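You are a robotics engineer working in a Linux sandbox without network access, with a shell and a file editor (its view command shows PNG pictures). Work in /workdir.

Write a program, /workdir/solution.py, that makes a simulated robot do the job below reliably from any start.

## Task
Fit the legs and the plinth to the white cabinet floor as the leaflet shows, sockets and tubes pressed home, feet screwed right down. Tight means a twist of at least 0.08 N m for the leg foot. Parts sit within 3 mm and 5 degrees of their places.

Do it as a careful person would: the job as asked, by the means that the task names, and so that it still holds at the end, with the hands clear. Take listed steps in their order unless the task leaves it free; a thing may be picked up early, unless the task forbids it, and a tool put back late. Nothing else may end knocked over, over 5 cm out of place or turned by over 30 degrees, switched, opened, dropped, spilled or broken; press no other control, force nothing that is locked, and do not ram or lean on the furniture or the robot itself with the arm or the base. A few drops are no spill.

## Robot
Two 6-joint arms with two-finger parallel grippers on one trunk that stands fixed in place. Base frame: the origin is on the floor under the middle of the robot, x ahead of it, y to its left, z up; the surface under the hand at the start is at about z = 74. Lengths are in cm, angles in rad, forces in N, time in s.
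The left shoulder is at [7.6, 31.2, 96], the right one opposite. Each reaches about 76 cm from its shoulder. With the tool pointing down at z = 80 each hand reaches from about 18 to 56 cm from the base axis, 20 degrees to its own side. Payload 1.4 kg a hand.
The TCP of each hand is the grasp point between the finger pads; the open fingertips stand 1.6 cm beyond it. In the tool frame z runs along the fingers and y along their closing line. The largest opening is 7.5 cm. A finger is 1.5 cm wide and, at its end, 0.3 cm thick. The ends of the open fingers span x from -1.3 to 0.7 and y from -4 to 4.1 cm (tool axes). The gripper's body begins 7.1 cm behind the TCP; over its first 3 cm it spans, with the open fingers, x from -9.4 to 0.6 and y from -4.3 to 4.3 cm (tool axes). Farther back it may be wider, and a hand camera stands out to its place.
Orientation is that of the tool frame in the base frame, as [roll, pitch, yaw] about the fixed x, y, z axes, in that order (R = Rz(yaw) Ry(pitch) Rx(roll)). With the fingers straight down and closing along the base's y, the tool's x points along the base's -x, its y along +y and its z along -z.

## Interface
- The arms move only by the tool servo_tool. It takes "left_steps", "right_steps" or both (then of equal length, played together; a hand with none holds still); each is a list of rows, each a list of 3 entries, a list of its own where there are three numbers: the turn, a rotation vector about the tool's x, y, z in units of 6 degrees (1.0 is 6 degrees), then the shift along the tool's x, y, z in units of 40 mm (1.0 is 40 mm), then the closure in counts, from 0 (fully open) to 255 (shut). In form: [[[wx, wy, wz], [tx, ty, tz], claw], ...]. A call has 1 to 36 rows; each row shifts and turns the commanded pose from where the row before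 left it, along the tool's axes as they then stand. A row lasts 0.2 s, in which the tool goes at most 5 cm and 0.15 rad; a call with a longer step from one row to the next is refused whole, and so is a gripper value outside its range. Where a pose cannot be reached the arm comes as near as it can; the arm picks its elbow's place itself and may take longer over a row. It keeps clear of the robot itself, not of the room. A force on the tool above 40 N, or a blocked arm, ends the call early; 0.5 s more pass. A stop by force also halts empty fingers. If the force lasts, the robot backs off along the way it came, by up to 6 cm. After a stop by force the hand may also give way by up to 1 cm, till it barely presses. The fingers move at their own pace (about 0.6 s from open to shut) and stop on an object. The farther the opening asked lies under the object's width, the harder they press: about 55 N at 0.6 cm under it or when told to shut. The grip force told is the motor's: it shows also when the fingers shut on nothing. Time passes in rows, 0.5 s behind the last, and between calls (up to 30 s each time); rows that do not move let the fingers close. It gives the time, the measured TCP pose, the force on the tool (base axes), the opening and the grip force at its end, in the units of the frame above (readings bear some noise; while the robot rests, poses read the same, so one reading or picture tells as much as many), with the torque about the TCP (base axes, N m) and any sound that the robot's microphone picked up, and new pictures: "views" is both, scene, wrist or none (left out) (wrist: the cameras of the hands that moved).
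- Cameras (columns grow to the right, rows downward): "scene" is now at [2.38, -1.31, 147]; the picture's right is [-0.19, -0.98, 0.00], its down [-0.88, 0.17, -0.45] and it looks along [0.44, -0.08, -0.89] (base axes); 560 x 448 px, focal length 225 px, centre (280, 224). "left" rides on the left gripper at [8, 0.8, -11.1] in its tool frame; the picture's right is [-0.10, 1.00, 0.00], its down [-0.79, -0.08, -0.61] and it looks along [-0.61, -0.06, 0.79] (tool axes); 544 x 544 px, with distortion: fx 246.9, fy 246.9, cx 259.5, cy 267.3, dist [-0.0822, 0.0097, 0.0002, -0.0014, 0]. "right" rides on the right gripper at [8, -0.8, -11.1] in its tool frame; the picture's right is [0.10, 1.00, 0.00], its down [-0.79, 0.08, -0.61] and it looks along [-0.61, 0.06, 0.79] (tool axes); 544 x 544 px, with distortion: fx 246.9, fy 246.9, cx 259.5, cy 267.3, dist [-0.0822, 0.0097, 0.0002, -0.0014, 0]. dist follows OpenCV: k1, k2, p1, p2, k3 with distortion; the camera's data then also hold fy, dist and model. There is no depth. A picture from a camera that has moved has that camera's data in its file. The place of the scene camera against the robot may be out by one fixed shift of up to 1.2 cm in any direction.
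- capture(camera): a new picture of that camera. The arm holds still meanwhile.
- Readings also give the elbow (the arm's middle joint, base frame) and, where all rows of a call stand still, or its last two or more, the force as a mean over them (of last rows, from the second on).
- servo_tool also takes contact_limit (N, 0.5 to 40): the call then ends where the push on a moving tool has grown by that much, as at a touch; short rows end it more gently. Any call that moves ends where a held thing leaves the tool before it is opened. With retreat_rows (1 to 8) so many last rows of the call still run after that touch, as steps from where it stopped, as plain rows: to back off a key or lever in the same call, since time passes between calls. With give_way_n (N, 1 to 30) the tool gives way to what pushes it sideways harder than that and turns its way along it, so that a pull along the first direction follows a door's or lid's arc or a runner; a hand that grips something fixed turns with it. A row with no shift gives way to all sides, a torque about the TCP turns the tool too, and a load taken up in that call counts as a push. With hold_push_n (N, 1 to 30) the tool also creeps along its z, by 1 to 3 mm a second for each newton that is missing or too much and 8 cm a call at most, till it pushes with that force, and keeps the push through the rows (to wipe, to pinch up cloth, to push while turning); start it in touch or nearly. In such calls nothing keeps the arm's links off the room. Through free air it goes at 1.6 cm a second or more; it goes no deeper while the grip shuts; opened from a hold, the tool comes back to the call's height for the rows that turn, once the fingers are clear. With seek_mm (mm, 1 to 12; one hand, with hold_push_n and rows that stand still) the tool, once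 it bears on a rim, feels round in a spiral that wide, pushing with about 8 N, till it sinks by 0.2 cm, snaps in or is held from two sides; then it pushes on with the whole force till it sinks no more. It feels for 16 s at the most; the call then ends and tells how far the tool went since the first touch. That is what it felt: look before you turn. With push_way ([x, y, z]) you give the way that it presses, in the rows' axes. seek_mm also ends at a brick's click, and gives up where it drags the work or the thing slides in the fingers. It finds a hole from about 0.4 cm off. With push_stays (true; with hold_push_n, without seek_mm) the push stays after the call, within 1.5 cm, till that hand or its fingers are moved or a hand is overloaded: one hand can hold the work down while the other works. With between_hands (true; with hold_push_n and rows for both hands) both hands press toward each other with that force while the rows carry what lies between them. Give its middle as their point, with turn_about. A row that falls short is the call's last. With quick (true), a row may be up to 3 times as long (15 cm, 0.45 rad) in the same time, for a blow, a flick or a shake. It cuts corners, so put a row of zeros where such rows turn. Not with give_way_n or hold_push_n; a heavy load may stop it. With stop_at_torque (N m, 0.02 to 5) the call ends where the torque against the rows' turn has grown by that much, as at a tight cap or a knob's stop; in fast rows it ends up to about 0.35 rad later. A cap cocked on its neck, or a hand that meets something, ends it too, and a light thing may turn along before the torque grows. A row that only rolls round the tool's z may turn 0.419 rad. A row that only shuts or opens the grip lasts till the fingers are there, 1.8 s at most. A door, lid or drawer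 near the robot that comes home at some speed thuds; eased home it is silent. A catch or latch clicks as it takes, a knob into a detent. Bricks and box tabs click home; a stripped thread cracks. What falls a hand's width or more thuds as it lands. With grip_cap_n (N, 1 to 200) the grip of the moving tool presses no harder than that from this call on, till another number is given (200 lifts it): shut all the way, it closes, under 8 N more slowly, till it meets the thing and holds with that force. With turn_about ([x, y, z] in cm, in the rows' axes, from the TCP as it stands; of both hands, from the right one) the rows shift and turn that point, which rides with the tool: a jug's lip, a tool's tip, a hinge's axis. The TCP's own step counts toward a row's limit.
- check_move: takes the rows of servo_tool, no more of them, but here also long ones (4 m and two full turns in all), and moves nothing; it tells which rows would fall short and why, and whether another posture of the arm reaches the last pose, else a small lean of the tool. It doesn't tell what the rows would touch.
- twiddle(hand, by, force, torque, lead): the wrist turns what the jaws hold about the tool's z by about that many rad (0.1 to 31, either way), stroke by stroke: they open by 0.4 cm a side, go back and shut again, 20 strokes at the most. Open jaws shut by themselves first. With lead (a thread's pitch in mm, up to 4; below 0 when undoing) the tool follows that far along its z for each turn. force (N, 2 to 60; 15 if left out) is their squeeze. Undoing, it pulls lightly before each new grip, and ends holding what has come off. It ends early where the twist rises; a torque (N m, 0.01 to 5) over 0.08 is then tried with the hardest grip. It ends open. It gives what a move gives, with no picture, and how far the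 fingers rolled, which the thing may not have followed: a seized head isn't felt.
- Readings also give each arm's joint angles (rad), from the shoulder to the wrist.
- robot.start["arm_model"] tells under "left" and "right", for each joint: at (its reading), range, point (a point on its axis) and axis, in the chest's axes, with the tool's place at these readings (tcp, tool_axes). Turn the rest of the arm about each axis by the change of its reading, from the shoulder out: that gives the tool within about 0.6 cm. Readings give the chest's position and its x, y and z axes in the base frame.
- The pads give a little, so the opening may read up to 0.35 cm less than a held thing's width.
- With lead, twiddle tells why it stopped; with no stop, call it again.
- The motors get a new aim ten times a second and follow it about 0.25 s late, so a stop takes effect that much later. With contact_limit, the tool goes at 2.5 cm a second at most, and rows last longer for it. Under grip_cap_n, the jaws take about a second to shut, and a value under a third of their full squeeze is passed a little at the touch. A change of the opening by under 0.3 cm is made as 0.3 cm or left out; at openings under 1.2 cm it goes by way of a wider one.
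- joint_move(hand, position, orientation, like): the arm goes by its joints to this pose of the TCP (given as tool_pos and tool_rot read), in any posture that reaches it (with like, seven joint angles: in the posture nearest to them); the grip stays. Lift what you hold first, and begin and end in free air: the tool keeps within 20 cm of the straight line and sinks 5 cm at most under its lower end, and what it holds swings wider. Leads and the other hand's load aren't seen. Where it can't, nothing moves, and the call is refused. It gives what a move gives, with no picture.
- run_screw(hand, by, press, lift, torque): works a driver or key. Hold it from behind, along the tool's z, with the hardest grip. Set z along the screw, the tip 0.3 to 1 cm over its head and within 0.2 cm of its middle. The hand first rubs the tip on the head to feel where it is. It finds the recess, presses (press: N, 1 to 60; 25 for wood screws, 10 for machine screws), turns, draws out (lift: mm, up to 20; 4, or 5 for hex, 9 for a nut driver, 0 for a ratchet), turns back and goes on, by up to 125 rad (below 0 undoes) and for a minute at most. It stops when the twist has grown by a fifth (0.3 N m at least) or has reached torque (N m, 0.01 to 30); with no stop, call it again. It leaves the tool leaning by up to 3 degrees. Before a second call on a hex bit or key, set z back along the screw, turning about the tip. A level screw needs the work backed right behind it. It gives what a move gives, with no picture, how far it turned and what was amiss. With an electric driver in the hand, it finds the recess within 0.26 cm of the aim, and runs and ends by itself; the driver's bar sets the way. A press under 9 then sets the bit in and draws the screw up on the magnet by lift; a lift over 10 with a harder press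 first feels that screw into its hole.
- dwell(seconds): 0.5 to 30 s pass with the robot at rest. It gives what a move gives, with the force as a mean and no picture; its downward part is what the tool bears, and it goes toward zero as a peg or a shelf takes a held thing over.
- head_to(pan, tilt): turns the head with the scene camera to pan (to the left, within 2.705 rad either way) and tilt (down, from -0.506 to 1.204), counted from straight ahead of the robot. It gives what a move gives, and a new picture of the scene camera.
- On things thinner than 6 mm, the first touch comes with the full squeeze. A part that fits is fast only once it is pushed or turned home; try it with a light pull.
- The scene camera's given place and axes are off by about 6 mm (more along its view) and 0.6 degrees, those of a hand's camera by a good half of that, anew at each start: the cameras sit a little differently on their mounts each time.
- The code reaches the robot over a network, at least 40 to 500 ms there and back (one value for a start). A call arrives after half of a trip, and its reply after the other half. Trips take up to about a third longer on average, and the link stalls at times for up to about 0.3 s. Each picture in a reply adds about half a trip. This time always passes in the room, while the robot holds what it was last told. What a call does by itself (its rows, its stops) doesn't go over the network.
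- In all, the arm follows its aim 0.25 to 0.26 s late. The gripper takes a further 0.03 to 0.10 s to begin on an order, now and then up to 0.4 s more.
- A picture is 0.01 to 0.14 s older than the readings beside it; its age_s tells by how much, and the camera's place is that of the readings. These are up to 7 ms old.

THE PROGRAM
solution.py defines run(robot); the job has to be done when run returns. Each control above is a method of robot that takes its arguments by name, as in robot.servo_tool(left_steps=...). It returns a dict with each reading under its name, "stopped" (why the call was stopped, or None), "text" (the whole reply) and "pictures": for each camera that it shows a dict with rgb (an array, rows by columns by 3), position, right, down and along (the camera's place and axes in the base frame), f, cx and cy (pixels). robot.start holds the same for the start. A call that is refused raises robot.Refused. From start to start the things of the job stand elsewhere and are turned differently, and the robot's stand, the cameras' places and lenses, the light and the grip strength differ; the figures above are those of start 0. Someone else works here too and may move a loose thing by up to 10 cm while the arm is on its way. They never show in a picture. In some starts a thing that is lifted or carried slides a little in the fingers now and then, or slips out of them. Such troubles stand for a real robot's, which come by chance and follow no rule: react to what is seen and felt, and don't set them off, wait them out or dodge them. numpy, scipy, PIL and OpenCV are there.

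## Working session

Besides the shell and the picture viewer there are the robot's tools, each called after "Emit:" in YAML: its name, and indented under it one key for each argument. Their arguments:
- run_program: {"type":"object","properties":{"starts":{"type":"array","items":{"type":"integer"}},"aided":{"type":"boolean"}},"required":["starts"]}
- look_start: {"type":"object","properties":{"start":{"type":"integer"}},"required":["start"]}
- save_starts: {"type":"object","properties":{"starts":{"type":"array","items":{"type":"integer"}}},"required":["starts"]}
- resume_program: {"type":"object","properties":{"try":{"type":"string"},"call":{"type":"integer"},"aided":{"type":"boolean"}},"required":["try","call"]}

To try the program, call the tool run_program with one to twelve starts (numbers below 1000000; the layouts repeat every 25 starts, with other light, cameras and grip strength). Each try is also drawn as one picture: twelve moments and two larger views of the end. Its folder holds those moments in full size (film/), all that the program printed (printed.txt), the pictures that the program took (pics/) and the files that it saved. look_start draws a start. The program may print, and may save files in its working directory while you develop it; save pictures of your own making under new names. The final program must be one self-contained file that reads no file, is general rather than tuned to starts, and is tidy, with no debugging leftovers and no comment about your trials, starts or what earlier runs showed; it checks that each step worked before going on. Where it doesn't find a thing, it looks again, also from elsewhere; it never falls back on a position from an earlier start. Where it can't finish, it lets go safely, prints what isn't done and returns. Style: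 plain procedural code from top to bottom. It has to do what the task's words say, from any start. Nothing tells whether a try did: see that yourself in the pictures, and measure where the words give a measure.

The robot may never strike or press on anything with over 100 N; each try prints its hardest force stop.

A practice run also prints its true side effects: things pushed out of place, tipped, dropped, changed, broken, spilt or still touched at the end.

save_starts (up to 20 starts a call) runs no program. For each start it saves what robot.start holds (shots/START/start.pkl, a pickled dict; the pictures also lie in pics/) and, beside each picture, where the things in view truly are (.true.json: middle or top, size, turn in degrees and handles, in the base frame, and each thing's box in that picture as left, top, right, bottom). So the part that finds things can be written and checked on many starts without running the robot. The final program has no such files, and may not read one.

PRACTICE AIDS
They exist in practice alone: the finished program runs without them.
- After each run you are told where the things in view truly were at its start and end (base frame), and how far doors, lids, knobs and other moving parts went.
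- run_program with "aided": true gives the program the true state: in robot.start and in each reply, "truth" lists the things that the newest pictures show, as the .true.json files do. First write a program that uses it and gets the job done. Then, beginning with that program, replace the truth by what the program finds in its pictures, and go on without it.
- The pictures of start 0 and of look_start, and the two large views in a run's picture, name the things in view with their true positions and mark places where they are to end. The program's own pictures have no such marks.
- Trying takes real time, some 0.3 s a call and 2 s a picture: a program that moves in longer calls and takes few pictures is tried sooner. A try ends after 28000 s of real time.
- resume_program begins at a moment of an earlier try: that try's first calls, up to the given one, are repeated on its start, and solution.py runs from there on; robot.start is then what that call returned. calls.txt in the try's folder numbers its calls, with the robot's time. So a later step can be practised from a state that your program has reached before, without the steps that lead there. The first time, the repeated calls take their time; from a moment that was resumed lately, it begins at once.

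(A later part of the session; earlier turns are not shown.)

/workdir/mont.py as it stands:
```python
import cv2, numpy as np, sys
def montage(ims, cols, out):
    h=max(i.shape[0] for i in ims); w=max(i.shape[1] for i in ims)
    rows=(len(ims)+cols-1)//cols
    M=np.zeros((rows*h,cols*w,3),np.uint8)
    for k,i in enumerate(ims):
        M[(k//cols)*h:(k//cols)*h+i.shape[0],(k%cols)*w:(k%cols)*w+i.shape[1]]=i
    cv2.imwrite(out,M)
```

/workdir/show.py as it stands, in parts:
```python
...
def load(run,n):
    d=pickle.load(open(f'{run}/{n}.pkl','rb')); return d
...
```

View /workdir/v/a.png

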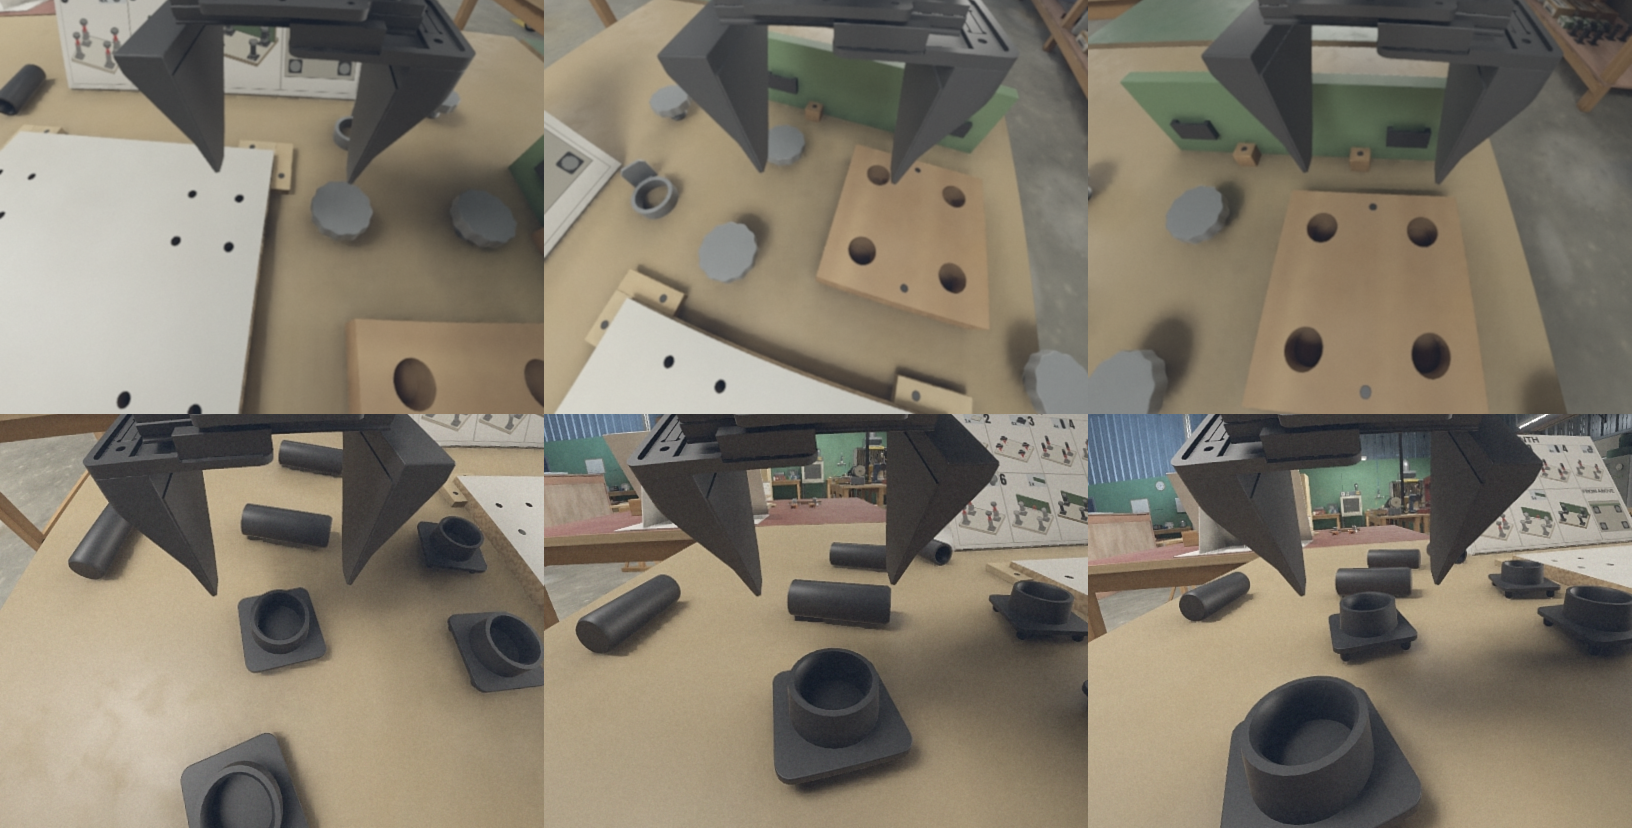

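```bash
cd /workdir; ls -l --time-style=full-iso runs/003_start0/{solution.py,a0.pkl,a1.pkl,a2.pkl,s.pkl,film.png} | cut -c30-; cat > t1.py <<'E'
import pickle,numpy as np
from scipy.spatial.transform import Rotation as Rot
np.set_printoptions(precision=3, suppress=True, linewidth=200)
def rv(v): return Rot.from_rotvec(v).as_matrix()
def chain(m,q):
    R=np.eye(3);t=np.zeros(3);P=[];A=[]
    for i in range(7):
        a=np.array(m['axis'][i]);p=np.array(m['point'][i])
        P.append(R@p+t);A.append(R@a)
        Q=rv(a*(q[i]-m['at'][i]))
        t=t+R@(p-Q@p);R=R@Q
    return np.array(P),np.array(A),R@m['tcp']+t,R
for s in [0,1,18]:
  d=pickle.load(open(f'shots/{s}/start.pkl','rb'))
  print(d['chest position'],d['chest axes'])
  for h in ['left','right']:
    m=d['arm_model'][h]
    P,A,p,R=chain(m,[0,0,0,np.pi/2,0,np.pi/2,0])
    Rt=Rot.from_euler('xyz',d[h+'_tool_rot']).as_matrix()
    if s==0: print(h);print(np.c_[P,A]); print(Rt, np.array(m['tool_axes']))
    print(p,(R@np.array(m['tool_axes']).T).ravel())
d0=pickle.load(open(f'shots/0/start.pkl','rb'))
for n in ['a0','a1','a2','a5','a7','a9','a11','b0','b4']:
    d=pickle.load(open(f'runs/003_start0/{n}.pkl','rb'));h='right' if n[0]=='a' else 'left'
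    m=d0['arm_model'][h]
    P,A,p,R=chain(m,d[h+'_joint angles'])
    R=R@np.array(m['tool_axes']).T
    Rt=Rot.from_euler('xyz',d[h+'_tool_rot']).as_matrix()
    c=d['pictures'][h]
    print(n,p+d['chest position']-d[h+'_tool_pos'],np.degrees(Rot.from_matrix(R@Rt.T).as_rotvec()), Rt.T@(c['position']-d[h+'_tool_pos']),Rt.T@c['along'],Rt.T@c['right'])
print(d['truth'][:2] if isinstance(d['truth'],list) else d['truth'].keys())
for s in range(25):
  d=pickle.load(open(f'shots/{s}/start.pkl','rb'));P=d['pictures']
  print(s,d['left_tool_pos'],d['right_tool_pos'],P['scene']['f'],P['scene']['position'],d['head pan, tilt'],[P['left'][k] for k in ['f','cx','cy']],P['left']['dist'][:2],P['right']['f'],P['scene']['rgb'].shape[:2],P['left']['rgb'].shape[:2])
E
python3 t1.py
```

```text
559 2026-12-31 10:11:40.092190702 +0000 runs/003_start0/a0.pkl
559 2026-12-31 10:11:43.112328402 +0000 runs/003_start0/a1.pkl
706 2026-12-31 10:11:44.599049016 +0000 runs/003_start0/a2.pkl
700 1970-01-01 00:00:00.000000000 +0000 runs/003_start0/film.png
155 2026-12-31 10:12:11.893606748 +0000 runs/003_start0/s.pkl
953 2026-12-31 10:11:35.353963413 +0000 runs/003_start0/solution.py
[0.0, 0.01, 95.99] [[1.0, 0.0, 0.0], [0.0, 1.0, 0.0], [0.0, 0.0, 1.0]]
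left
[[ 6.    30.    -4.09   0.     0.    -1.   ]
 [ 7.994 29.996  0.     0.     1.     0.   ]
 [ 7.994 29.996  0.     0.     0.     0.   ]
 [ 7.996 29.994 26.403  0.     1.     0.   ]
 [32.498 29.996 32.401  0.     1.     0.   ]
 [39.894 29.995 36.354 -0.    -0.     1.   ]
 [43.431 30.001 32.402 -1.    -0.    -0.   ]]
[[-1.    -0.018  0.005]
 [-0.018  0.999  0.028]
 [-0.005  0.028 -1.   ]] [[-1.    -0.017 -0.006]
 [-0.018  1.     0.028]
 [ 0.005  0.028 -1.   ]]
[56.532 30.002 28.005] [ 0. -0.  1. -0.  1.  0. -1. -0.  0.]
right
[[  6.    -30.     -4.09    0.      0.      1.   ]
 [  8.    -29.992   0.      0.      1.      0.   ]
 [  8.    -29.992   0.      0.      0.      0.   ]
 [  8.004 -29.996  26.401   0.      1.     -0.   ]
 [ 32.5   -29.996  32.399   0.      1.     -0.   ]
 [ 39.901 -30.004  36.355  -0.     -0.     -1.   ]
 [ 43.433 -29.999  32.397   1.     -0.     -0.   ]]
[[-1.     0.013 -0.024]
 [ 0.013  1.    -0.001]
 [ 0.024 -0.002 -1.   ]] [[-1.     0.013  0.025]
 [ 0.013  1.    -0.002]
 [-0.025 -0.002 -1.   ]]
[ 56.535 -30.005  27.999] [-0.  0.  1. -0.  1. -0. -1.  0. -0.]
[-0.0, -0.02, 96.02] [[1.0, 0.0, 0.0], [0.0, 1.0, 0.0], [0.0, 0.0, 1.0]]
[56.526 30.001 28.009] [ 0. -0.  1. -0.  1. -0. -1. -0.  0.]
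[ 56.527 -30.001  27.998] [ 0. -0.  1. -0.  1.  0. -1. -0.  0.]
[0.01, -0.01, 96.01] [[1.0, 0.0, 0.0], [0.0, 1.0, 0.0], [0.0, 0.0, 1.0]]
[56.535 30.002 28.01 ] [-0. -0.  1.  0.  1.  0. -1.  0.  0.]
[ 56.532 -29.997  28.007] [-0. -0.  1. -0.  1.  0. -1. -0. -0.]
a0 [0.002 0.    0.001] [ 0.006  0.034 -0.098] [  8.167  -0.692 -11.317] [-0.604  0.055  0.795] [0.091 0.996 0.001]
a1 [ 0.051 -0.004  0.048] [-0.013 -0.105  0.037] [  7.724  -0.749 -10.957] [-0.623  0.062  0.78 ] [ 0.097  0.995 -0.002]
a2 [-0.002  0.015 -0.019] [-0.048  0.016  0.031] [  7.966  -0.783 -11.209] [-0.608  0.06   0.792] [ 0.097  0.995 -0.001]
a5 [-0.002 -0.043 -0.061] [-0.028  0.04  -0.135] [  8.497  -0.848 -11.447] [-0.584  0.048  0.81 ] [0.097 0.995 0.011]
a7 [ 0.006  0.007 -0.029] [-0.01  -0.03   0.031] [  8.062  -0.819 -11.276] [-0.608  0.062  0.792] [ 0.101  0.995 -0.   ]
a9 [-0.017  0.021  0.033] [ 0.072 -0.029  0.013] [  8.042  -0.621 -11.216] [-0.609  0.05   0.792] [0.082 0.997 0.   ]
a11 [-0.043 -0.019 -0.017] [-0.035  0.046 -0.062] [  8.097  -1.035 -11.322] [-0.603  0.058  0.796] [0.106 0.994 0.008]
b0 [0.004 0.035 0.006] [-0.021  0.01   0.036] [  7.953   0.468 -11.024] [-0.609 -0.054  0.791] [-0.089  0.996 -0.   ]
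b4 [0.025 0.007 0.026] [-0.     0.011  0.063] [  7.662   0.523 -10.713] [-0.629 -0.056  0.776] [-0.093  0.996 -0.004]
[{'name': 'plinth clip', 'centre': [67.3, -37.7, 75.7], 'size': [4.1, 5.4, 3.4], 'yaw': -117.0, 'tilt': 0, 'foot_top_z': [74.0, 77.4]}, {'name': 'plinth clip', 'centre': [34.7, -61.4, 75.7], 'size': [4.1, 5.4, 3.4], 'yaw': -113.0, 'tilt': 0, 'foot_top_z': [74.0, 77.4]}]
0 [31.25, 53.66, 95.93] [26.91, -45.36, 99.17] 224.9 [  2.38  -1.31 147.  ] [-0.187, 1.103] [246.9, 259.5, 267.3] [-0.082  0.01 ] 246.9 (448, 560) (544, 544)
1 [31.64, 30.43, 95.66] [30.76, -36.99, 94.94] 224.2 [  3.57  -0.11 148.02] [-0.012, 0.969] [246.9, 259.5, 267.3] [-0.082  0.01 ] 246.9 (448, 560) (544, 544)
2 [30.22, 25.95, 98.2] [29.93, -39.39, 95.39] 285.9 [  2.53  -0.78 147.08] [-0.108, 1.093] [246.9, 259.5, 267.3] [-0.082  0.01 ] 246.9 (448, 560) (544, 544)
3 [35.96, 17.26, 95.89] [27.51, -44.96, 98.71] 229.6 [  2.4   -1.82 147.11] [-0.255, 1.087] [246.9, 259.5, 267.3] [-0.082  0.01 ] 246.9 (448, 560) (544, 544)
4 [29.63, 15.45, 101.4] [26.98, -44.41, 95.42] 286.5 [  2.6   -1.61 147.25] [-0.22, 1.068] [246.9, 259.5, 267.3] [-0.082  0.01 ] 246.9 (448, 560) (544, 544)
5 [35.8, 22.92, 95.69] [28.87, -41.34, 95.25] 221.7 [  2.38  -1.89 147.12] [-0.265, 1.086] [246.9, 259.5, 267.3] [-0.082  0.01 ] 246.9 (448, 560) (544, 544)
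6 [31.53, 12.05, 98.76] [27.01, -45.51, 95.32] 257.8 [  2.27  -2.37 147.15] [-0.332, 1.082] [246.9, 259.5, 267.3] [-0.082  0.01 ] 246.9 (448, 560) (544, 544)
7 [33.51, 51.32, 95.66] [26.07, -46.95, 100.01] 240.4 [  1.49  -1.67 146.4 ] [-0.269, 1.192] [246.9, 259.5, 267.3] [-0.082  0.01 ] 246.9 (448, 560) (544, 544)
8 [31.34, 24.32, 95.61] [29.31, -40.39, 95.39] 222.4 [  2.87  -0.56 147.34] [-0.073, 1.056] [246.9, 259.5, 267.3] [-0.082  0.01 ] 246.9 (448, 560) (544, 544)
9 [37.25, 24.08, 95.79] [27.69, -44.58, 95.51] 216.9 [  2.55  -1.87 147.25] [-0.257, 1.068] [246.9, 259.5, 267.3] [-0.082  0.01 ] 246.9 (448, 560) (544, 544)
10 [28.23, 28.1, 98.13] [29.77, -39.3, 95.4] 239.6 [  3.07  -1.53 147.66] [-0.197, 1.014] [246.9, 259.5, 267.3] [-0.082  0.01 ] 246.9 (448, 560) (544, 544)
11 [33.07, 21.88, 95.64] [29.55, -40.22, 95.31] 238.1 [  1.79  -0.43 146.46] [-0.066, 1.182] [246.9, 259.5, 267.3] [-0.082  0.01 ] 246.9 (448, 560) (544, 544)
12 [32.31, 7.94, 95.96] [24.34, -48.6, 95.48] 280.6 [  1.66  -2.31 146.67] [-0.353, 1.152] [246.9, 259.5, 267.3] [-0.082  0.01 ] 246.9 (448, 560) (544, 544)
13 [30.73, 13.12, 96.06] [27.34, -43.97, 95.44] 275.4 [  2.06  -1.64 146.81] [-0.243, 1.131] [246.9, 259.5, 267.3] [-0.082  0.01 ] 246.9 (448, 560) (544, 544)
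14 [33.69, 21.03, 95.77] [27.74, -43.55, 95.45] 215.7 [  2.64  -2.55 147.52] [-0.339, 1.033] [246.9, 259.5, 267.3] [-0.082  0.01 ] 246.9 (448, 560) (544, 544)
15 [34.19, 31.0, 95.59] [30.8, -37.14, 95.49] 252.1 [  3.83  -0.34 148.33] [-0.04, 0.932] [246.9, 259.5, 267.3] [-0.082  0.01 ] 246.9 (448, 560) (544, 544)
16 [33.77, 21.04, 95.8] [27.28, -45.58, 96.02] 273.8 [  3.46  -1.73 148.1 ] [-0.213, 0.96] [246.9, 259.5, 267.3] [-0.082  0.01 ] 246.9 (448, 560) (544, 544)
17 [25.06, 47.43, 98.21] [26.93, -44.7, 95.57] 286.0 [  2.36  -1.07 146.95] [-0.152, 1.11] [246.9, 259.5, 267.3] [-0.082  0.01 ] 246.9 (448, 560) (544, 544)
18 [29.53, 40.26, 98.94] [26.85, 4.3, 95.94] 232.7 [  2.84   0.33 147.31] [0.045, 1.061] [246.9, 259.5, 267.3] [-0.082  0.01 ] 246.9 (448, 560) (544, 544)
19 [25.2, 47.37, 101.45] [27.23, -44.79, 99.17] 213.0 [  3.52  -2.65 148.45] [-0.316, 0.918] [246.9, 259.5, 267.3] [-0.082  0.01 ] 246.9 (448, 560) (544, 544)
20 [31.97, 23.56, 100.35] [28.23, -42.44, 95.46] 264.7 [  3.02  -1.46 147.6 ] [-0.188, 1.023] [246.9, 259.5, 267.3] [-0.082  0.01 ] 246.9 (448, 560) (544, 544)
21 [30.5, 14.55, 95.89] [31.82, -53.42, 95.84] 226.9 [  1.91  -1.95 146.77] [-0.291, 1.136] [246.9, 259.5, 267.3] [-0.082  0.01 ] 246.9 (448, 560) (544, 544)
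22 [29.39, 16.44, 101.08] [28.06, -43.66, 100.67] 218.8 [  2.03  -2.1  146.89] [-0.307, 1.119] [246.9, 259.5, 267.3] [-0.082  0.01 ] 246.9 (448, 560) (544, 544)
23 [34.09, 20.35, 95.74] [28.01, -43.02, 100.06] 262.2 [  1.34  -2.38 146.46] [-0.382, 1.183] [246.9, 259.5, 267.3] [-0.082  0.01 ] 246.9 (448, 560) (544, 544)
24 [29.39, 15.71, 101.27] [26.3, -45.65, 95.46] 209.8 [  2.69  -1.74 147.36] [-0.234, 1.054] [246.9, 259.5, 267.3] [-0.082  0.01 ] 246.9 (448, 560) (544, 544)
```

```bash
cd /workdir; cat > exp/base1.py <<'E'
import numpy as np, cv2, pickle, os, time
from scipy.spatial.transform import Rotation as Rot
np.set_printoptions(precision=2, suppress=True, linewidth=200)
DOWN = np.diag([-1.0, 1.0, -1.0])
def rv(v): return cv2.Rodrigues(np.asarray(v,float))[0]
def vr(R): return Rot.from_matrix(R).as_rotvec()
def Rx(a): return rv([a,0,0])
def Ry(a): return rv([0,a,0])
def Rz(a): return rv([0,0,a])
rad=np.radians; deg=np.degrees; norm=np.linalg.norm
SIDE={'left':1,'right':-1}
def qread(h,r):
    a=r[h+'_joint angles']; s=SIDE[h]
    return np.array([-s*a[0],a[1],a[3]-np.pi/2,a[4],s*(a[5]-np.pi/2),-s*a[6]])
TOOL0=np.array([[0,0,1.],[0,1,0],[-1,0,0]])
LINK=np.array([[2,0,0],[0,0,26.4],[24.5,0,6.0],[7.4,0,0],[0,0,0],[16.63,0,-4.4]])
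AX=np.array([[0,0,1.],[0,1,0],[0,1,0],[0,1,0],[0,0,1],[1,0,0]])
def fk(h,q,full=False):
    p=np.array([6,30.*SIDE[h],96]);R=np.eye(3);P=[];A=[]
    for i in range(6):
        P.append(p);A.append(R@AX[i]);R=R@rv(AX[i]*q[i]);p=p+R@LINK[i]
    if full: return p,R@TOOL0,np.array(P),np.array(A)
    return p,R@TOOL0
def jac(h,q):
    p,R,P,A=fk(h,q,True)
    return np.r_[np.cross(A,p-P).T,A.T]
def ik(h,p,R):
    W=p-4.4*R[:,0]-16.63*R[:,2]-[6,30*SIDE[h],96]
    q1=np.arctan2(W[1],W[0]); M=Rz(-q1)@R@TOOL0.T
    q5=np.arcsin(np.clip(M[1,0],-1,1)); ph=np.arctan2(-M[2,0],M[0,0]); q6=np.arctan2(-M[1,2],M[1,1])
    r=np.hypot(W[0],W[1])-2-7.4*np.cos(ph); z=W[2]+7.4*np.sin(ph)
    a,b=26.4,np.hypot(24.5,6); c=(r*r+z*z-a*a-b*b)/(2*a*b)
    if abs(c)>1: return None
    e=np.arccos(c); q2=np.arctan2(r,z)-np.arctan2(b*np.sin(e),a+b*np.cos(e)); q3=e-np.arctan2(24.5,6)
    return np.array([q1,q2,q3,ph-q2-q3,q5,q6])
class S: pass
def init(robot):
    S.robot=robot; S.last=robot.start; S.claw={'left':0,'right':0}; S.log=[]
    S.cmd={h:pose(h) for h in SIDE}
def pose(h,r=None):
    r=r or S.last
    return np.array(r[h+'_tool_pos']), Rot.from_euler('xyz',r[h+'_tool_rot']).as_matrix()
def servo(h,poses,tag='',**kw):
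    for i in range(0,len(poses),36):
        rows=[];p0,R0=S.cmd[h]
        for p,R in poses[i:i+36]:
            rows.append([(vr(R0.T@R)/rad(6)).tolist(),(R0.T@(p-p0)/4).tolist(),S.claw[h]]);p0,R0=p,R
        r=S.robot.servo_tool(**{h+'_steps':rows},**kw); S.last=r; S.cmd[h]=(p0,R0)
        S.log.append(dict(h=h,tag=tag,cmd=S.cmd[h],r=r))
        if r['stopped']: print('STOPPED',tag,r['stopped']); break
    return r
def line(p0,R0,p1,R1,step=3.0,astep=0.13):
    w=vr(R0.T@R1); n=max(1,int(np.ceil(max(np.linalg.norm(p1-p0)/step,np.linalg.norm(w)/astep))))
    return [(p0+(p1-p0)*i/n,R0@rv(w*i/n)) for i in range(1,n+1)]
def move(h,p,R,step=3.0,still=0,**kw):
    p=np.array(p,float)
    return servo(h,line(*S.cmd[h],p,R,step)+[(p,R)]*still,**kw)
def save(): pickle.dump(S.log,open('log.pkl','wb'))
E
cat > exp/e2.py <<'E'
def run(robot):
    init(robot); h='right'
    print(qread(h,S.last),ik(h,*pose(h)))
    move(h,[47,-15,90],Ry(rad(-8))@DOWN,still=4,views='wrist',tag='home')
    q0=ik(h,*S.cmd[h])
    for j in range(6):
        seq=list(range(1,11))+list(range(9,-11,-1))+list(range(-9,1))
        d=[.005,.005,.005,.012,.012,.012][j]
        for k in seq:
            q=q0.copy();q[j]+=k*d
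            move(h,*fk(h,q),tag=f'j{j}',**({'views':'wrist'} if k%5==0 else {}))
    save()
E
cat exp/base1.py exp/e2.py > solution.py
```

```text
(no output)
```

Emit:
run_program:
  starts: [0]
  aided: true

```text
start 0: the program ran to its end; ended at 234 s after 241 calls; force stops 0; side effects: none; picture: runs/004_start0/film.png
truly, at the start (base frame, cm): plinth clip middle [67.3, -37.7, 75.7], turned -117.0 degrees; plinth clip middle [34.7, -61.4, 75.7], turned -113.0 degrees; plinth board middle [49.0, -55.6, 78.9], turned -180.0 degrees; leg socket middle [41.7, 8.3, 75.6], turned 178.0 degrees; leg tube middle [70.8, 8.7, 75.6], turned 13.0 degrees; leg foot middle [72.2, -48.5, 75.7], turned 37.0 degrees; leg socket middle [34.6, 26.9, 75.6], turned 19.0 degrees; leg tube middle [67.5, 18.6, 75.6], turned -112.0 degrees; leg foot middle [56.1, -46.9, 75.7], turned 102.0 degrees; leg socket middle [51.9, 7.0, 75.6], turned -13.0 degrees; leg tube middle [55.0, 23.0, 75.6], turned -106.0 degrees; leg foot middle [29.0, -32.9, 75.7], turned -47.0 degrees; leg socket middle [44.9, 24.3, 75.6], turned 9.0 degrees; leg tube middle [54.9, 40.8, 75.6], turned 173.0 degrees; leg foot middle [56.0, -35.0, 75.7], turned 52.0 degrees
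truly, at the end (base frame, cm): plinth clip middle [67.3, -37.7, 75.7], turned -117.0 degrees; plinth clip middle [34.7, -61.4, 75.7], turned -113.0 degrees; plinth board middle [49.0, -55.6, 78.9], turned -180.0 degrees; leg socket middle [41.7, 8.3, 75.6], turned 178.0 degrees; leg tube middle [70.8, 8.7, 75.6], turned 13.0 degrees; leg foot middle [72.2, -48.5, 75.7], turned 37.0 degrees; leg socket middle [34.6, 26.9, 75.6], turned 19.0 degrees; leg tube middle [67.5, 18.6, 75.6], turned -112.0 degrees; leg foot middle [56.1, -46.9, 75.7], turned 102.0 degrees; leg socket middle [51.9, 7.0, 75.6], turned -13.0 degrees; leg tube middle [55.0, 23.0, 75.6], turned -106.0 degrees; leg foot middle [29.0, -32.9, 75.7], turned -47.0 degrees; leg socket middle [44.9, 24.3, 75.6], turned 9.0 degrees; leg tube middle [54.9, 40.8, 75.6], turned 173.0 degrees; leg foot middle [56.0, -35.0, 75.7], turned 52.0 degrees; cabinet floor middle [49.5, -14.0, 74.9], turned -90.0 degrees
[-0.54  0.11  0.1   1.38 -0.01 -0.53] [-0.54  0.11  0.1   1.38 -0.01 -0.53]
```

```bash
cd /workdir; cat > plot.py <<'E'
import cv2,numpy as np
from mont import montage
COL=[(200,0,0),(0,140,0),(0,0,220),(0,150,200),(160,0,160),(150,150,0),(80,80,80)]
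def plot(series,title='',W=420,H=280,dots=False):
    im=np.full((H,W,3),255,np.uint8)
    xs=np.concatenate([np.asarray(s[0],float) for s in series]);ys=np.concatenate([np.asarray(s[1],float) for s in series])
    x0,x1,y0,y1=np.nanmin(xs),np.nanmax(xs),np.nanmin(ys),np.nanmax(ys)
    x1+=1e-9;y1+=1e-9
    X=lambda x:int(50+(x-x0)/(x1-x0)*(W-60));Y=lambda y:int(H-20-(y-y0)/(y1-y0)*(H-40))
    for t in np.linspace(0,1,5):
        y=y0+t*(y1-y0);x=x0+t*(x1-x0)
        cv2.line(im,(50,Y(y)),(W,Y(y)),(225,225,225));cv2.putText(im,'%.3g'%y,(0,Y(y)+4),0,0.4,(0,0,0))
        cv2.line(im,(X(x),20),(X(x),H-20),(225,225,225));cv2.putText(im,'%.3g'%x,(X(x)-20,H-5),0,0.4,(0,0,0))
    for k,s in enumerate(series):
        pts=np.array([(X(a),Y(b)) for a,b in zip(s[0],s[1]) if np.isfinite(a+b)],np.int32)
        if not dots: cv2.polylines(im,[pts],False,COL[k%7],1,cv2.LINE_AA)
        for p in pts: cv2.circle(im,tuple(map(int,p)),2 if dots else 1,COL[k%7],-1)
    cv2.putText(im,title,(60,14),0,0.5,(0,0,0))
    return im
E
cat > t2.py <<'E'
exec(open('exp/base1.py').read())
from plot import *
L=pickle.load(open('runs/004_start0/log.pkl','rb'));h='right'
ims=[]
for j in range(6):
    E=[e for e in L if e['tag']==f'j{j}']
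    qc=np.array([ik(h,*e['cmd']) for e in E]);qm=np.array([qread(h,e['r']) for e in E])
    q0=qc[-1];t=np.arange(len(E))
    ims.append(plot([(t,(qm[:,k]-q0[k])*1000) for k in range(6)]+[(t,(qc[:,j]-q0[j])*1000)],f'j{j}'))
montage(ims,3,'v/a.png')
print([t for t in L[0]['r']['truth'] if 'floor' in t['name']]);print({t['name'] for e in L for t in e['r']['truth']})
for e in L[41:81:3]:
    q=qread(h,e['r']);J=jac(h,q);J[:3]/=100
    F=np.r_[e['r'][h+'_force'],e['r'][h+'_moment']]
    print((q-ik(h,*e['cmd']))*1000,J.T@F,F[:3])
E
python3 t2.py
```

```text
[{'name': 'cabinet floor', 'centre': [49.5, -14.0, 74.9], 'size': [30.0, 26.0, 1.8], 'yaw': -90.0, 'tilt': 0, 'foot_top_z': [74.0, 75.8]}]
{'leg tube', 'leg socket', 'plinth clip', 'plinth board', 'leg foot', 'cabinet floor'}
[-12.33 -16.81   1.62  -4.46  16.61  -4.3 ] [-0.21 -0.89 -0.99 -0.49 -0.02 -0.01] [2.2 0.2 1.9]
[-10.33 -28.81   0.62  -4.46  16.61  -4.3 ] [ 0.11 -0.07  1.53  1.69  0.08 -0.1 ] [-6.8 -2.2  1. ]
[-10.33 -32.81   1.62  -4.46  14.61  -4.3 ] [-0.33 -1.06 -0.51  0.14 -0.03 -0.08] [-0.2 -1.   2.6]
[-10.33 -26.81   1.62  -4.46  14.61  -4.3 ] [-0.49 -0.05  1.06  1.19 -0.1  -0.15] [-4.2 -2.8  0.9]
[-10.33 -11.81   1.62  -2.46  14.61  -4.3 ] [-0.11  0.43  1.56  1.41  0.02 -0.07] [-5.5 -2.2 -0.1]
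[-9.33  3.19  1.62 -4.46 14.61 -4.3 ] [-0.68 -0.24 -0.59 -0.47 -0.18 -0.09] [ 2.5 -0.9  0.3]
[-9.33 16.19  1.62 -2.46 14.61 -4.3 ] [-0.54  0.49  0.32  0.02 -0.12 -0.11] [ 0.2 -1.4 -1.2]
[-9.33 31.19  1.62 -2.46 14.61 -4.3 ] [ 0.19  0.7   0.59  0.15  0.14 -0.02] [-1.1  0.  -1.7]
[-9.33 34.19  1.62 -4.46 14.61 -4.3 ] [-0.81 -0.67 -2.74 -2.56 -0.2   0.08] [10.5  1.8  0. ]
[-9.33 36.19  1.62 -4.46 14.61 -4.3 ] [-0.1   0.25 -1.48 -1.81  0.04  0.05] [ 6.9  2.1 -1.7]
[-9.33 33.19  1.62 -4.46 14.61 -4.3 ] [-0.2  -0.56 -2.45 -2.31  0.02  0.09] [9.1 2.7 0.1]
[-9.33 19.19  1.62 -4.46 14.61 -4.3 ] [-0.07  0.5  -0.23 -0.61 -0.    0.02] [ 2.2  0.6 -1.6]
[-7.33  4.19  1.62 -4.46 14.61 -4.3 ] [-0.33 -0.09 -0.58 -0.57 -0.07 -0.07] [ 2.5 -0.1 -0.1]
[ -7.33 -10.81   0.62  -2.46  14.61  -4.3 ] [-0.17  0.43  1.46  1.27 -0.01 -0.14] [-5.1 -2.4 -0.5]
```

View /workdir/v/a.png

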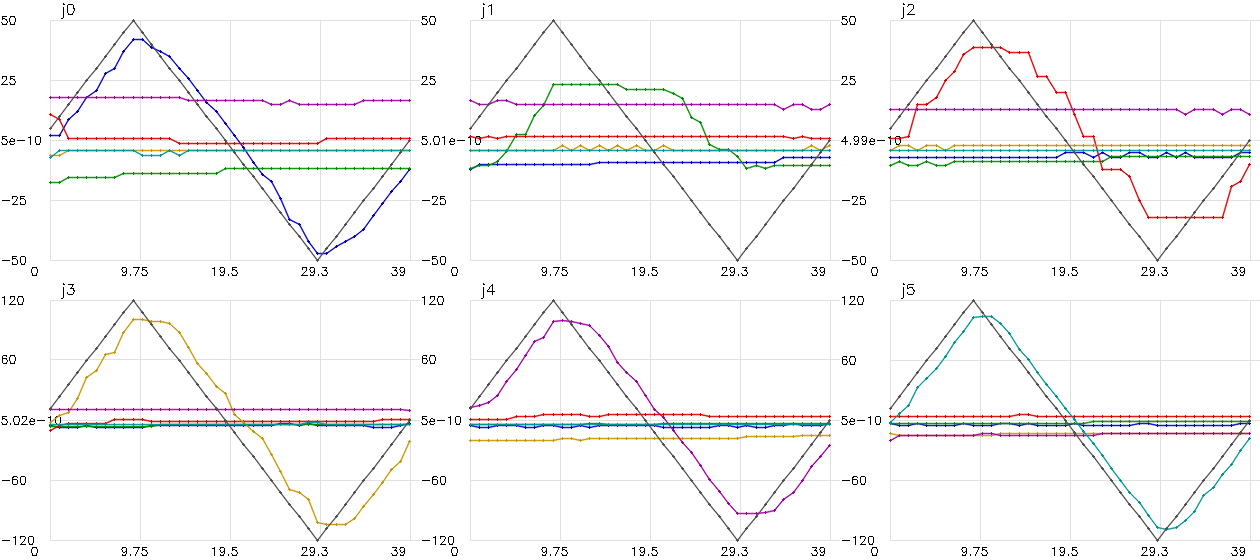

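```bash
cd /workdir; cat > exp/e3.py <<'E'
def run(robot):
    init(robot); rng=np.random.default_rng(1)
    b=[t for t in robot.start['truth'] if t['name']=='plinth board'][0]['centre']
    C=np.array([b[0]+0.5,b[1]+41.6,75.8])
    for h in ['left','right']:
        o='left' if h=='right' else 'right'
        move(o,[28,45*SIDE[o],100],DOWN)
        n=0
        while n<30:
            p=C+[rng.uniform(-12,8),rng.uniform(-12,12),rng.uniform(8,22)]
            az=np.arctan2(p[1]-30*SIDE[h],p[0]-6)
            R=Rz(az)@Ry(rad(rng.uniform(-45,10)))@Rx(rad(rng.uniform(-25,25)))@Rz(rad(rng.uniform(-90,90)))@DOWN
            q=ik(h,p,R)
            if q is None or abs(q[3])>1.45 or q[2]<-1.1: continue
            cam=p+R@[8,0,-11.1]; d=R.T@(C-cam); d/=norm(d)
            if d@[-0.35,0,0.937]<np.cos(rad(22)): continue
            n+=1
            q0=ik(h,*S.cmd[h]);N=int(max(np.abs(q-q0)*[12,12,12,12,12,10]))+2
            while True:
                P=[fk(h,q0+(q-q0)*i/N) for i in range(N+1)]
                if max(max(norm(a[0]-c[0])/4,norm(vr(a[1].T@c[1]))/.14) for a,c in zip(P,P[1:]))<1: break
                N+=1
            if min(x[0][2] for x in P)<82: n-=1; continue
            servo(h,P[1:]); servo(h,[P[-1]]*2,views='wrist',tag='cal')
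    save()
E
cat exp/base1.py exp/e3.py > solution.py
```

```text
(no output)
```

Emit:
run_program:
  starts: [0,10,8]
  aided: true

```text
start 0: the program ran to its end; ended at 297 s after 122 calls; force stops 0; side effects: none; picture: runs/005_start0/film.png
truly, at the start (base frame, cm): plinth clip middle [67.3, -37.7, 75.7], turned -117.0 degrees; plinth clip middle [34.7, -61.4, 75.7], turned -113.0 degrees; plinth board middle [49.0, -55.6, 78.9], turned -180.0 degrees; leg socket middle [41.7, 8.3, 75.6], turned 178.0 degrees; leg tube middle [70.8, 8.7, 75.6], turned 13.0 degrees; leg foot middle [72.2, -48.5, 75.7], turned 37.0 degrees; leg socket middle [34.6, 26.9, 75.6], turned 19.0 degrees; leg tube middle [67.5, 18.6, 75.6], turned -112.0 degrees; leg foot middle [56.1, -46.9, 75.7], turned 102.0 degrees; leg socket middle [51.9, 7.0, 75.6], turned -13.0 degrees; leg tube middle [55.0, 23.0, 75.6], turned -106.0 degrees; leg foot middle [29.0, -32.9, 75.7], turned -47.0 degrees; leg socket middle [44.9, 24.3, 75.6], turned 9.0 degrees; leg tube middle [54.9, 40.8, 75.6], turned 173.0 degrees; leg foot middle [56.0, -35.0, 75.7], turned 52.0 degrees
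truly, at the end (base frame, cm): plinth clip middle [67.3, -37.7, 75.7], turned -117.0 degrees; plinth clip middle [34.7, -61.4, 75.7], turned -113.0 degrees; plinth board middle [49.0, -55.6, 78.9], turned -180.0 degrees; leg socket middle [41.7, 8.3, 75.6], turned 178.0 degrees; leg tube middle [70.8, 8.7, 75.6], turned 13.0 degrees; leg foot middle [72.2, -48.5, 75.7], turned 37.0 degrees; leg socket middle [34.6, 26.9, 75.6], turned 19.0 degrees; leg tube middle [67.5, 18.6, 75.6], turned -112.0 degrees; leg foot middle [56.1, -46.9, 75.7], turned 102.0 degrees; leg socket middle [51.9, 7.0, 75.6], turned -13.0 degrees; leg tube middle [55.0, 23.0, 75.6], turned -106.0 degrees; leg foot middle [29.0, -32.9, 75.7], turned -47.0 degrees; leg socket middle [44.9, 24.3, 75.6], turned 9.0 degrees; leg tube middle [54.9, 40.8, 75.6], turned 173.0 degrees; leg foot middle [56.0, -35.0, 75.7], turned 52.0 degrees; cabinet floor middle [49.5, -14.0, 74.9], turned -90.0 degrees

start 10: the program ran to its end; ended at 270 s after 122 calls; force stops 0; side effects: none; picture: runs/005_start10/film.png
truly, at the start (base frame, cm): plinth clip middle [44.0, -47.9, 75.7], turned -18.0 degrees; plinth clip middle [47.7, -33.3, 75.7], turned -8.0 degrees; plinth board middle [39.0, -40.6, 78.9], turned -180.0 degrees; leg socket middle [31.0, 22.8, 75.6], turned -96.0 degrees; leg tube middle [54.5, 25.9, 75.6], turned -113.0 degrees; leg foot middle [28.1, -49.6, 75.7], turned -59.0 degrees; leg socket middle [31.8, 37.1, 75.6], turned -142.0 degrees; leg tube middle [47.8, 24.5, 78.2], turned -80.0 degrees; leg foot middle [62.9, -16.0, 75.7], turned 160.0 degrees; leg socket middle [39.7, 23.7, 75.6], turned -67.0 degrees; leg tube middle [63.2, 41.0,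 75.6], turned 159.0 degrees; leg foot middle [50.6, -24.9, 75.7], turned 115.0 degrees; leg socket middle [48.0, 37.4, 75.6], turned 138.0 degrees; leg tube middle [54.2, 51.8, 75.6], turned -155.0 degrees; leg foot middle [21.4, -10.7, 75.7], turned -75.0 degrees; cabinet floor middle [39.5, 1.0, 74.9], turned -90.0 degrees
truly, at the end (base frame, cm): leg socket middle [31.0, 22.8, 75.6], turned -96.0 degrees; leg tube middle [54.5, 25.9, 75.6], turned -113.0 degrees; leg foot middle [28.1, -49.6, 75.7], turned -59.0 degrees; leg socket middle [31.8, 37.1, 75.6], turned -142.0 degrees; leg tube middle [47.8, 24.5, 78.2], turned -80.0 degrees; leg foot middle [62.9, -16.0, 75.7], turned 160.0 degrees; leg socket middle [39.7, 23.7, 75.6], turned -67.0 degrees; leg tube middle [63.2, 41.0, 75.6], turned 159.0 degrees; leg socket middle [48.0, 37.4, 75.6], turned 138.0 degrees; leg tube middle [54.2, 51.8, 75.6], turned -155.0 degrees; leg foot middle [21.4, -10.7, 75.7], turned -75.0 degrees; cabinet floor middle [39.5, 1.0, 74.9], turned -90.0 degrees; leaflet middle [74.6, 12.2, 87.3], turned -97.0 degrees

start 8: the program ran to its end; ended at 265 s after 122 calls; force stops 0; side effects: none; picture: runs/005_start8/film.png
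truly, at the start (base frame, cm): plinth clip middle [63.1, -35.3, 75.7], turned 90.0 degrees; plinth clip middle [62.9, -26.3, 75.7], turned 127.0 degrees; plinth board middle [44.0, -45.6, 78.9], turned -180.0 degrees; leg socket middle [29.8, 17.3, 75.6], turned 36.0 degrees; leg tube middle [66.0, 16.1, 75.6], turned -74.0 degrees; leg foot middle [47.0, -39.8, 75.7], turned 53.0 degrees; leg socket middle [31.1, 31.5, 75.6], turned -39.0 degrees; leg tube middle [56.4, 22.4, 75.6], turned 90.0 degrees; leg foot middle [26.0, -24.4, 75.7], turned -161.0 degrees; leg socket middle [40.8, 15.6, 75.6], turned 10.0 degrees; leg tube middle [43.0, 24.6, 75.6], turned 27.0 degrees; leg foot middle [32.9, -41.7, 75.7], turned -25.0 degrees; leg socket middle [44.6, 40.6, 75.6], turned 50.0 degrees; leg tube middle [55.0, 31.7, 75.6], turned -173.0 degrees; leg foot middle [59.9, -52.2, 75.7], turned 155.0 degrees; cabinet floor middle [44.5, -4.0, 74.9], turned -90.0 degrees
truly, at the end (base frame, cm): plinth clip middle [63.1, -35.3, 75.7], turned 90.0 degrees; plinth clip middle [62.9, -26.3, 75.7], turned 127.0 degrees; plinth board middle [44.0, -45.6, 78.9], turned -180.0 degrees; leg socket middle [29.8, 17.3, 75.6], turned 36.0 degrees; leg tube middle [66.0, 16.1, 75.6], turned -74.0 degrees; leg foot middle [47.0, -39.8, 75.7], turned 53.0 degrees; leg socket middle [31.1, 31.5, 75.6], turned -39.0 degrees; leg tube middle [56.4, 22.4, 75.6], turned 90.0 degrees; leg foot middle [26.0, -24.4, 75.7], turned -161.0 degrees; leg socket middle [40.8, 15.6, 75.6], turned 10.0 degrees; leg tube middle [43.0, 24.6, 75.6], turned 27.0 degrees; leg foot middle [32.9, -41.7, 75.7], turned -25.0 degrees; leg socket middle [44.6, 40.6, 75.6], turned 50.0 degrees; leg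 tube middle [55.0, 31.7, 75.6], turned -173.0 degrees; cabinet floor middle [44.5, -4.0, 74.9], turned -90.0 degrees
```

```bash
cd /workdir; cat > t3.py <<'E'
exec(open('exp/base1.py').read())
from plot import *
from scipy.optimize import least_squares
K=np.array([[246.9,0,259.5],[0,246.9,267.3],[0,0,1]]);D=np.array([-0.0822,0.0097,0.0002,-0.0014,0])
def blobs(rgb):
    g=cv2.GaussianBlur(rgb.astype(np.float32),(0,0),0.8)
    bg=cv2.morphologyEx(g,cv2.MORPH_CLOSE,cv2.getStructuringElement(cv2.MORPH_ELLIPSE,(25,25)))
    r=g.sum(2)/bg.sum(2)
    n,lab,st,c=cv2.connectedComponentsWithStats((r<0.7).astype(np.uint8))
    out=[]
    for i in range(1,n):
        x,y,w,h,a=st[i]
        if a<5 or a>600 or a<0.5*w*h or min(x,y)<3 or max(x+w,y+h)>541: continue
        b=bg[int(c[i][1]),int(c[i][0])]
        if b.min()<100 or b.min()/b.max()<0.78: continue
        sl=np.s_[y-3:y+h+3,x-3:x+w+3]
        m=cv2.dilate((lab[sl]==i).astype(np.uint8),np.ones((3,3)))
        ring=cv2.dilate(m,np.ones((5,5)))-cv2.dilate(m,np.ones((3,3)))
        if g[sl].sum(2)[ring>0].min()<0.8*b.sum(): continue
        W=np.clip((0.9-r[sl])/0.35,0,1)*m;yy,xx=np.mgrid[sl]
        out.append([(W*xx).sum()/W.sum(),(W*yy).sum()/W.sum(),a])
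    return np.array(out).reshape(-1,3)
def holes(a=8,b=11,c=2.1,a2=None,d=None):
    a2=a if a2 is None else a2; d=c if d is None else d
    return np.array([[X+i*c,Y+j*d,0] for X in(-a,a2) for Y in(-b,b) for i in(-1,1) for j in(-1,1)])
def proj(X,p,R): return cv2.projectPoints((X-p)@R,np.zeros(3),np.zeros(3),K,D)[0][:,0]
def camR(c): 
    U,_,V=np.linalg.svd(np.array([c['right'],c['down'],c['along']]).T);return U@V
def match(B,X,p,R):
    u=cv2.undistortPoints(B[:,None,:2].copy(),K,D)[:,0];d=np.c_[u,np.ones(len(u))];d/=norm(d,axis=1)[:,None];d=d@R.T
    e=X-p;dist=norm(e,axis=1);e/=dist[:,None];best=(0,)
    for i in range(len(X)):
        for j in range(len(d)):
            w=np.cross(d[j],e[i])
            if norm(w)>0.2: continue
            for roll in (-.06,0,.06):
                dd=d@(rv(e[i]*roll)@rv(w)).T
                M=norm(dd[:,None]-e[None],axis=2)*dist[None]
                sc=np.maximum(0,1-M.min(1)/2.0).sum()
                if sc>best[0]: best=(sc,M)
    if best[0]==0: return [],[]
    M=best[1];ok=M.min(1)<1.8
    return np.where(ok)[0],M.argmin(1)[ok]
if __name__=='__main__':
  out={}
  for s,C in [(0,[49.5,-14,75.8]),(10,[39.5,1,75.8]),(8,[44.5,-4,75.8])]:
    L=[e for e in pickle.load(open(f'runs/005_start{s}/log.pkl','rb')) if e['tag']=='cal'];ims=[];O=[]
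    for e in L:
        h=e['h'];c=e['r']['pictures'][h];B=blobs(c['rgb']);X=holes(9,11,2.1,7)+C
        bi,hi=match(B,X,c['position'],camR(c)) if len(B) else ([],[])
        im=c['rgb'][:,:,::-1].copy()
        for u in proj(X,c['position'],camR(c)): cv2.circle(im,tuple(np.clip(u,-999,999).astype(int).tolist()),2,(0,0,255),-1)
        for a,b in zip(bi,hi): cv2.putText(im,str(b),tuple(B[a,:2].astype(int).tolist()),0,.5,(255,0,0))
        ims.append(im[:400]);O.append(dict(h=h,q=qread(h,e['r']),qc=ik(h,*e['cmd']),tool=pose(h,e['r']),p=c['position'],R=camR(c),uv=B[bi,:2],hi=hi,C=np.array(C),area=B[bi,2]))
    print([len(o['hi']) for o in O]);out[s]=O
    if s==0: montage(ims[::10],3,'v/a.png')
  pickle.dump(out,open('cal.pkl','wb'))
E
python3 t3.py
```

```text
[13, 13, 10, 13, 16, 8, 7, 14, 10, 12, 12, 15, 13, 12, 12, 15, 13, 10, 8, 15, 10, 13, 12, 12, 11, 12, 12, 11, 14, 8, 7, 10, 14, 8, 14, 16, 14, 8, 8, 12, 10, 9, 12, 11, 12, 14, 12, 12, 8, 9, 8, 6, 10, 10, 9, 11, 14, 8, 10, 8]
[12, 13, 12, 14, 15, 14, 11, 5, 8, 13, 11, 10, 10, 13, 12, 10, 12, 11, 5, 7, 15, 16, 12, 11, 16, 9, 12, 8, 13, 10, 16, 10, 13, 10, 16, 10, 9, 8, 12, 10, 10, 16, 10, 10, 8, 8, 10, 10, 12, 13, 12, 14, 10, 9, 5, 14, 12, 10, 16, 10]
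[11, 10, 14, 15, 14, 10, 5, 10, 14, 11, 15, 10, 11, 12, 10, 9, 11, 8, 9, 15, 16, 10, 8, 16, 10, 13, 9, 10, 12, 10, 16, 10, 10, 10, 13, 14, 12, 9, 15, 8, 11, 16, 13, 8, 10, 15, 15, 13, 10, 5, 15, 14, 13, 14, 11, 11, 10, 11, 10, 16]
```

View /workdir/v/a.png

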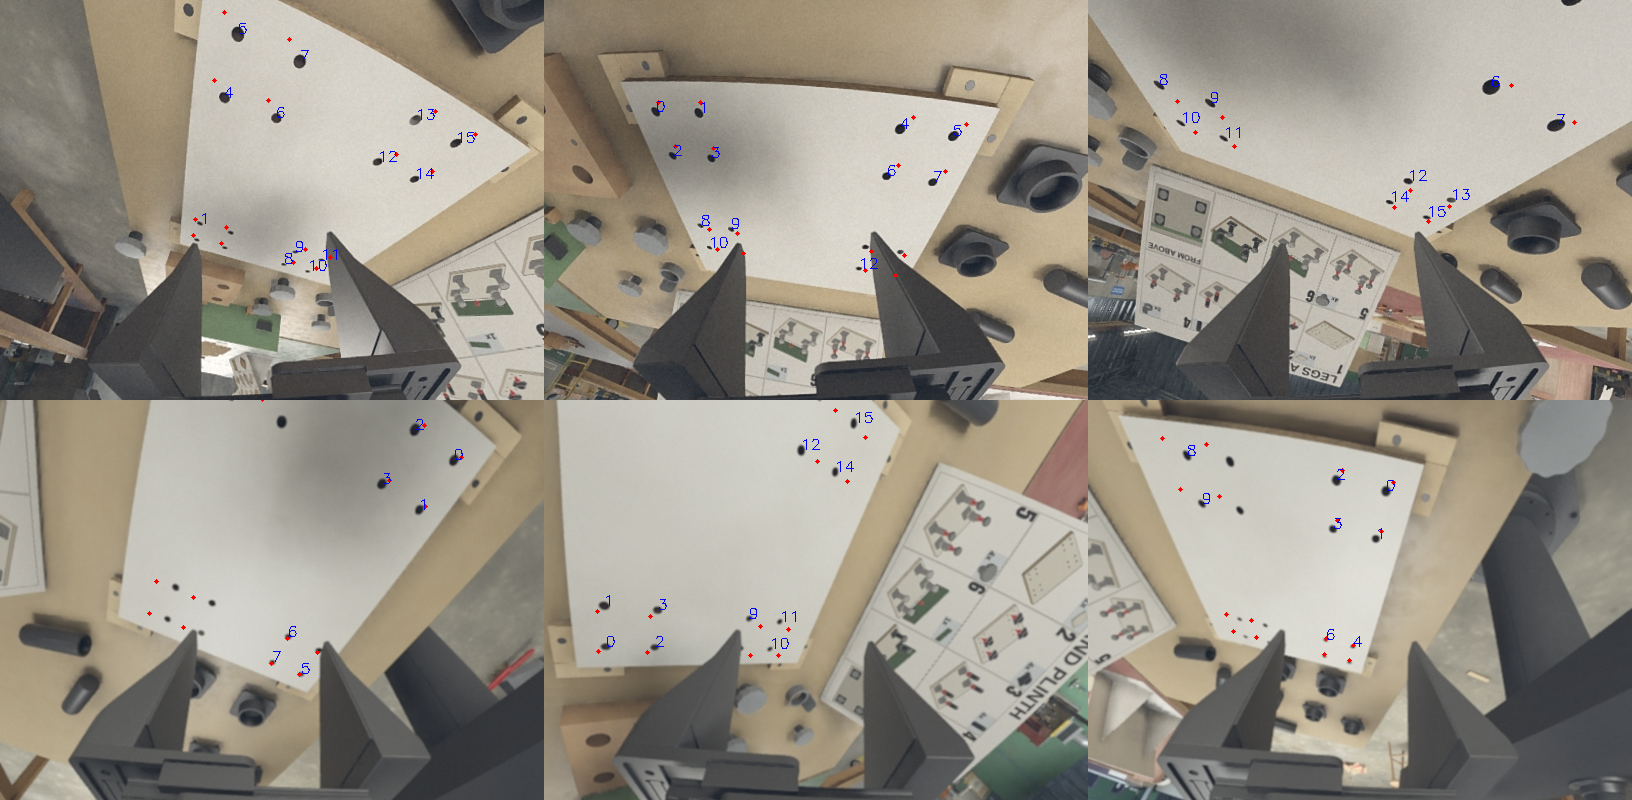

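```bash
cd /workdir; cat > t4.py <<'E'
from t3 import *
out=pickle.load(open('cal.pkl','rb'))
O=[o for s in out for o in out[s] if len(o['hi'])>=14][:30]
def res(x):
    X=holes(x[0],11,x[1],x[0],x[2]);r=[]
    for k,o in enumerate(O):
        y=x[3+6*k:9+6*k]
        r.append((proj(X[o['hi']]+o['C'],o['p']+y[:3],rv(y[3:])@o['R'])-o['uv']).ravel())
    return np.concatenate(r)
f=least_squares(res,np.r_[8,2.1,2.1,np.zeros(6*len(O))],loss='soft_l1',f_scale=.3,max_nfev=30)
np.set_printoptions(precision=3)
print(f.x[:3],np.median(abs(f.fun)),np.std(f.fun))
# edges
allO=[(s,i,o) for s in out for i,o in enumerate(out[s]) if len(o['hi'])>=14][:30]
LL={s:[e for e in pickle.load(open(f'runs/005_start{s}/log.pkl','rb')) if e['tag']=='cal'] for s in out}
from scipy.ndimage import map_coordinates
E=[]
for k,(s,i,o) in enumerate(allO):
    im=LL[s][i]['r']['pictures'][o['h']]['rgb'][:,:,2].astype(float);y=f.x[3+6*k:9+6*k];row=[]
    for ax,sg,c0 in [(0,-1,12),(0,1,14),(1,-1,15),(1,1,15)]:
        t=np.arange(-1.5,1.5,.02)+c0;v=[]
        for w in np.linspace(-8,8,9):
            X=np.zeros((len(t),3));X[:,ax]=sg*t;X[:,1-ax]=w
            u=proj(X+o['C'],o['p']+y[:3],rv(y[3:])@o['R'])
            if u.min()<0 or u.max()>540 or u[:,1].max()>235 or norm(u[0]-u[-1])<20: continue
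            pr=map_coordinates(im,u.T[::-1],order=3);g=np.gradient(pr);v.append(t[g.argmin()])
        row.append(np.median(v) if len(v)>2 else np.nan)
    E.append(row)
print(np.nanmedian(E,0),np.nanstd(E,0))
E
python3 t4.py 2>&1 | grep -v Warn
```

```text
  print(np.nanmedian(E,0),np.nanstd(E,0))
  var = nanvar(a, axis=axis, dtype=dtype, out=out, ddof=ddof,
[7.352 2.234 2.196] 0.6855849497721636 1.77962921602295
[12.08   nan 15.8  15.7 ] [0.205   nan 0.29  0.201]
```

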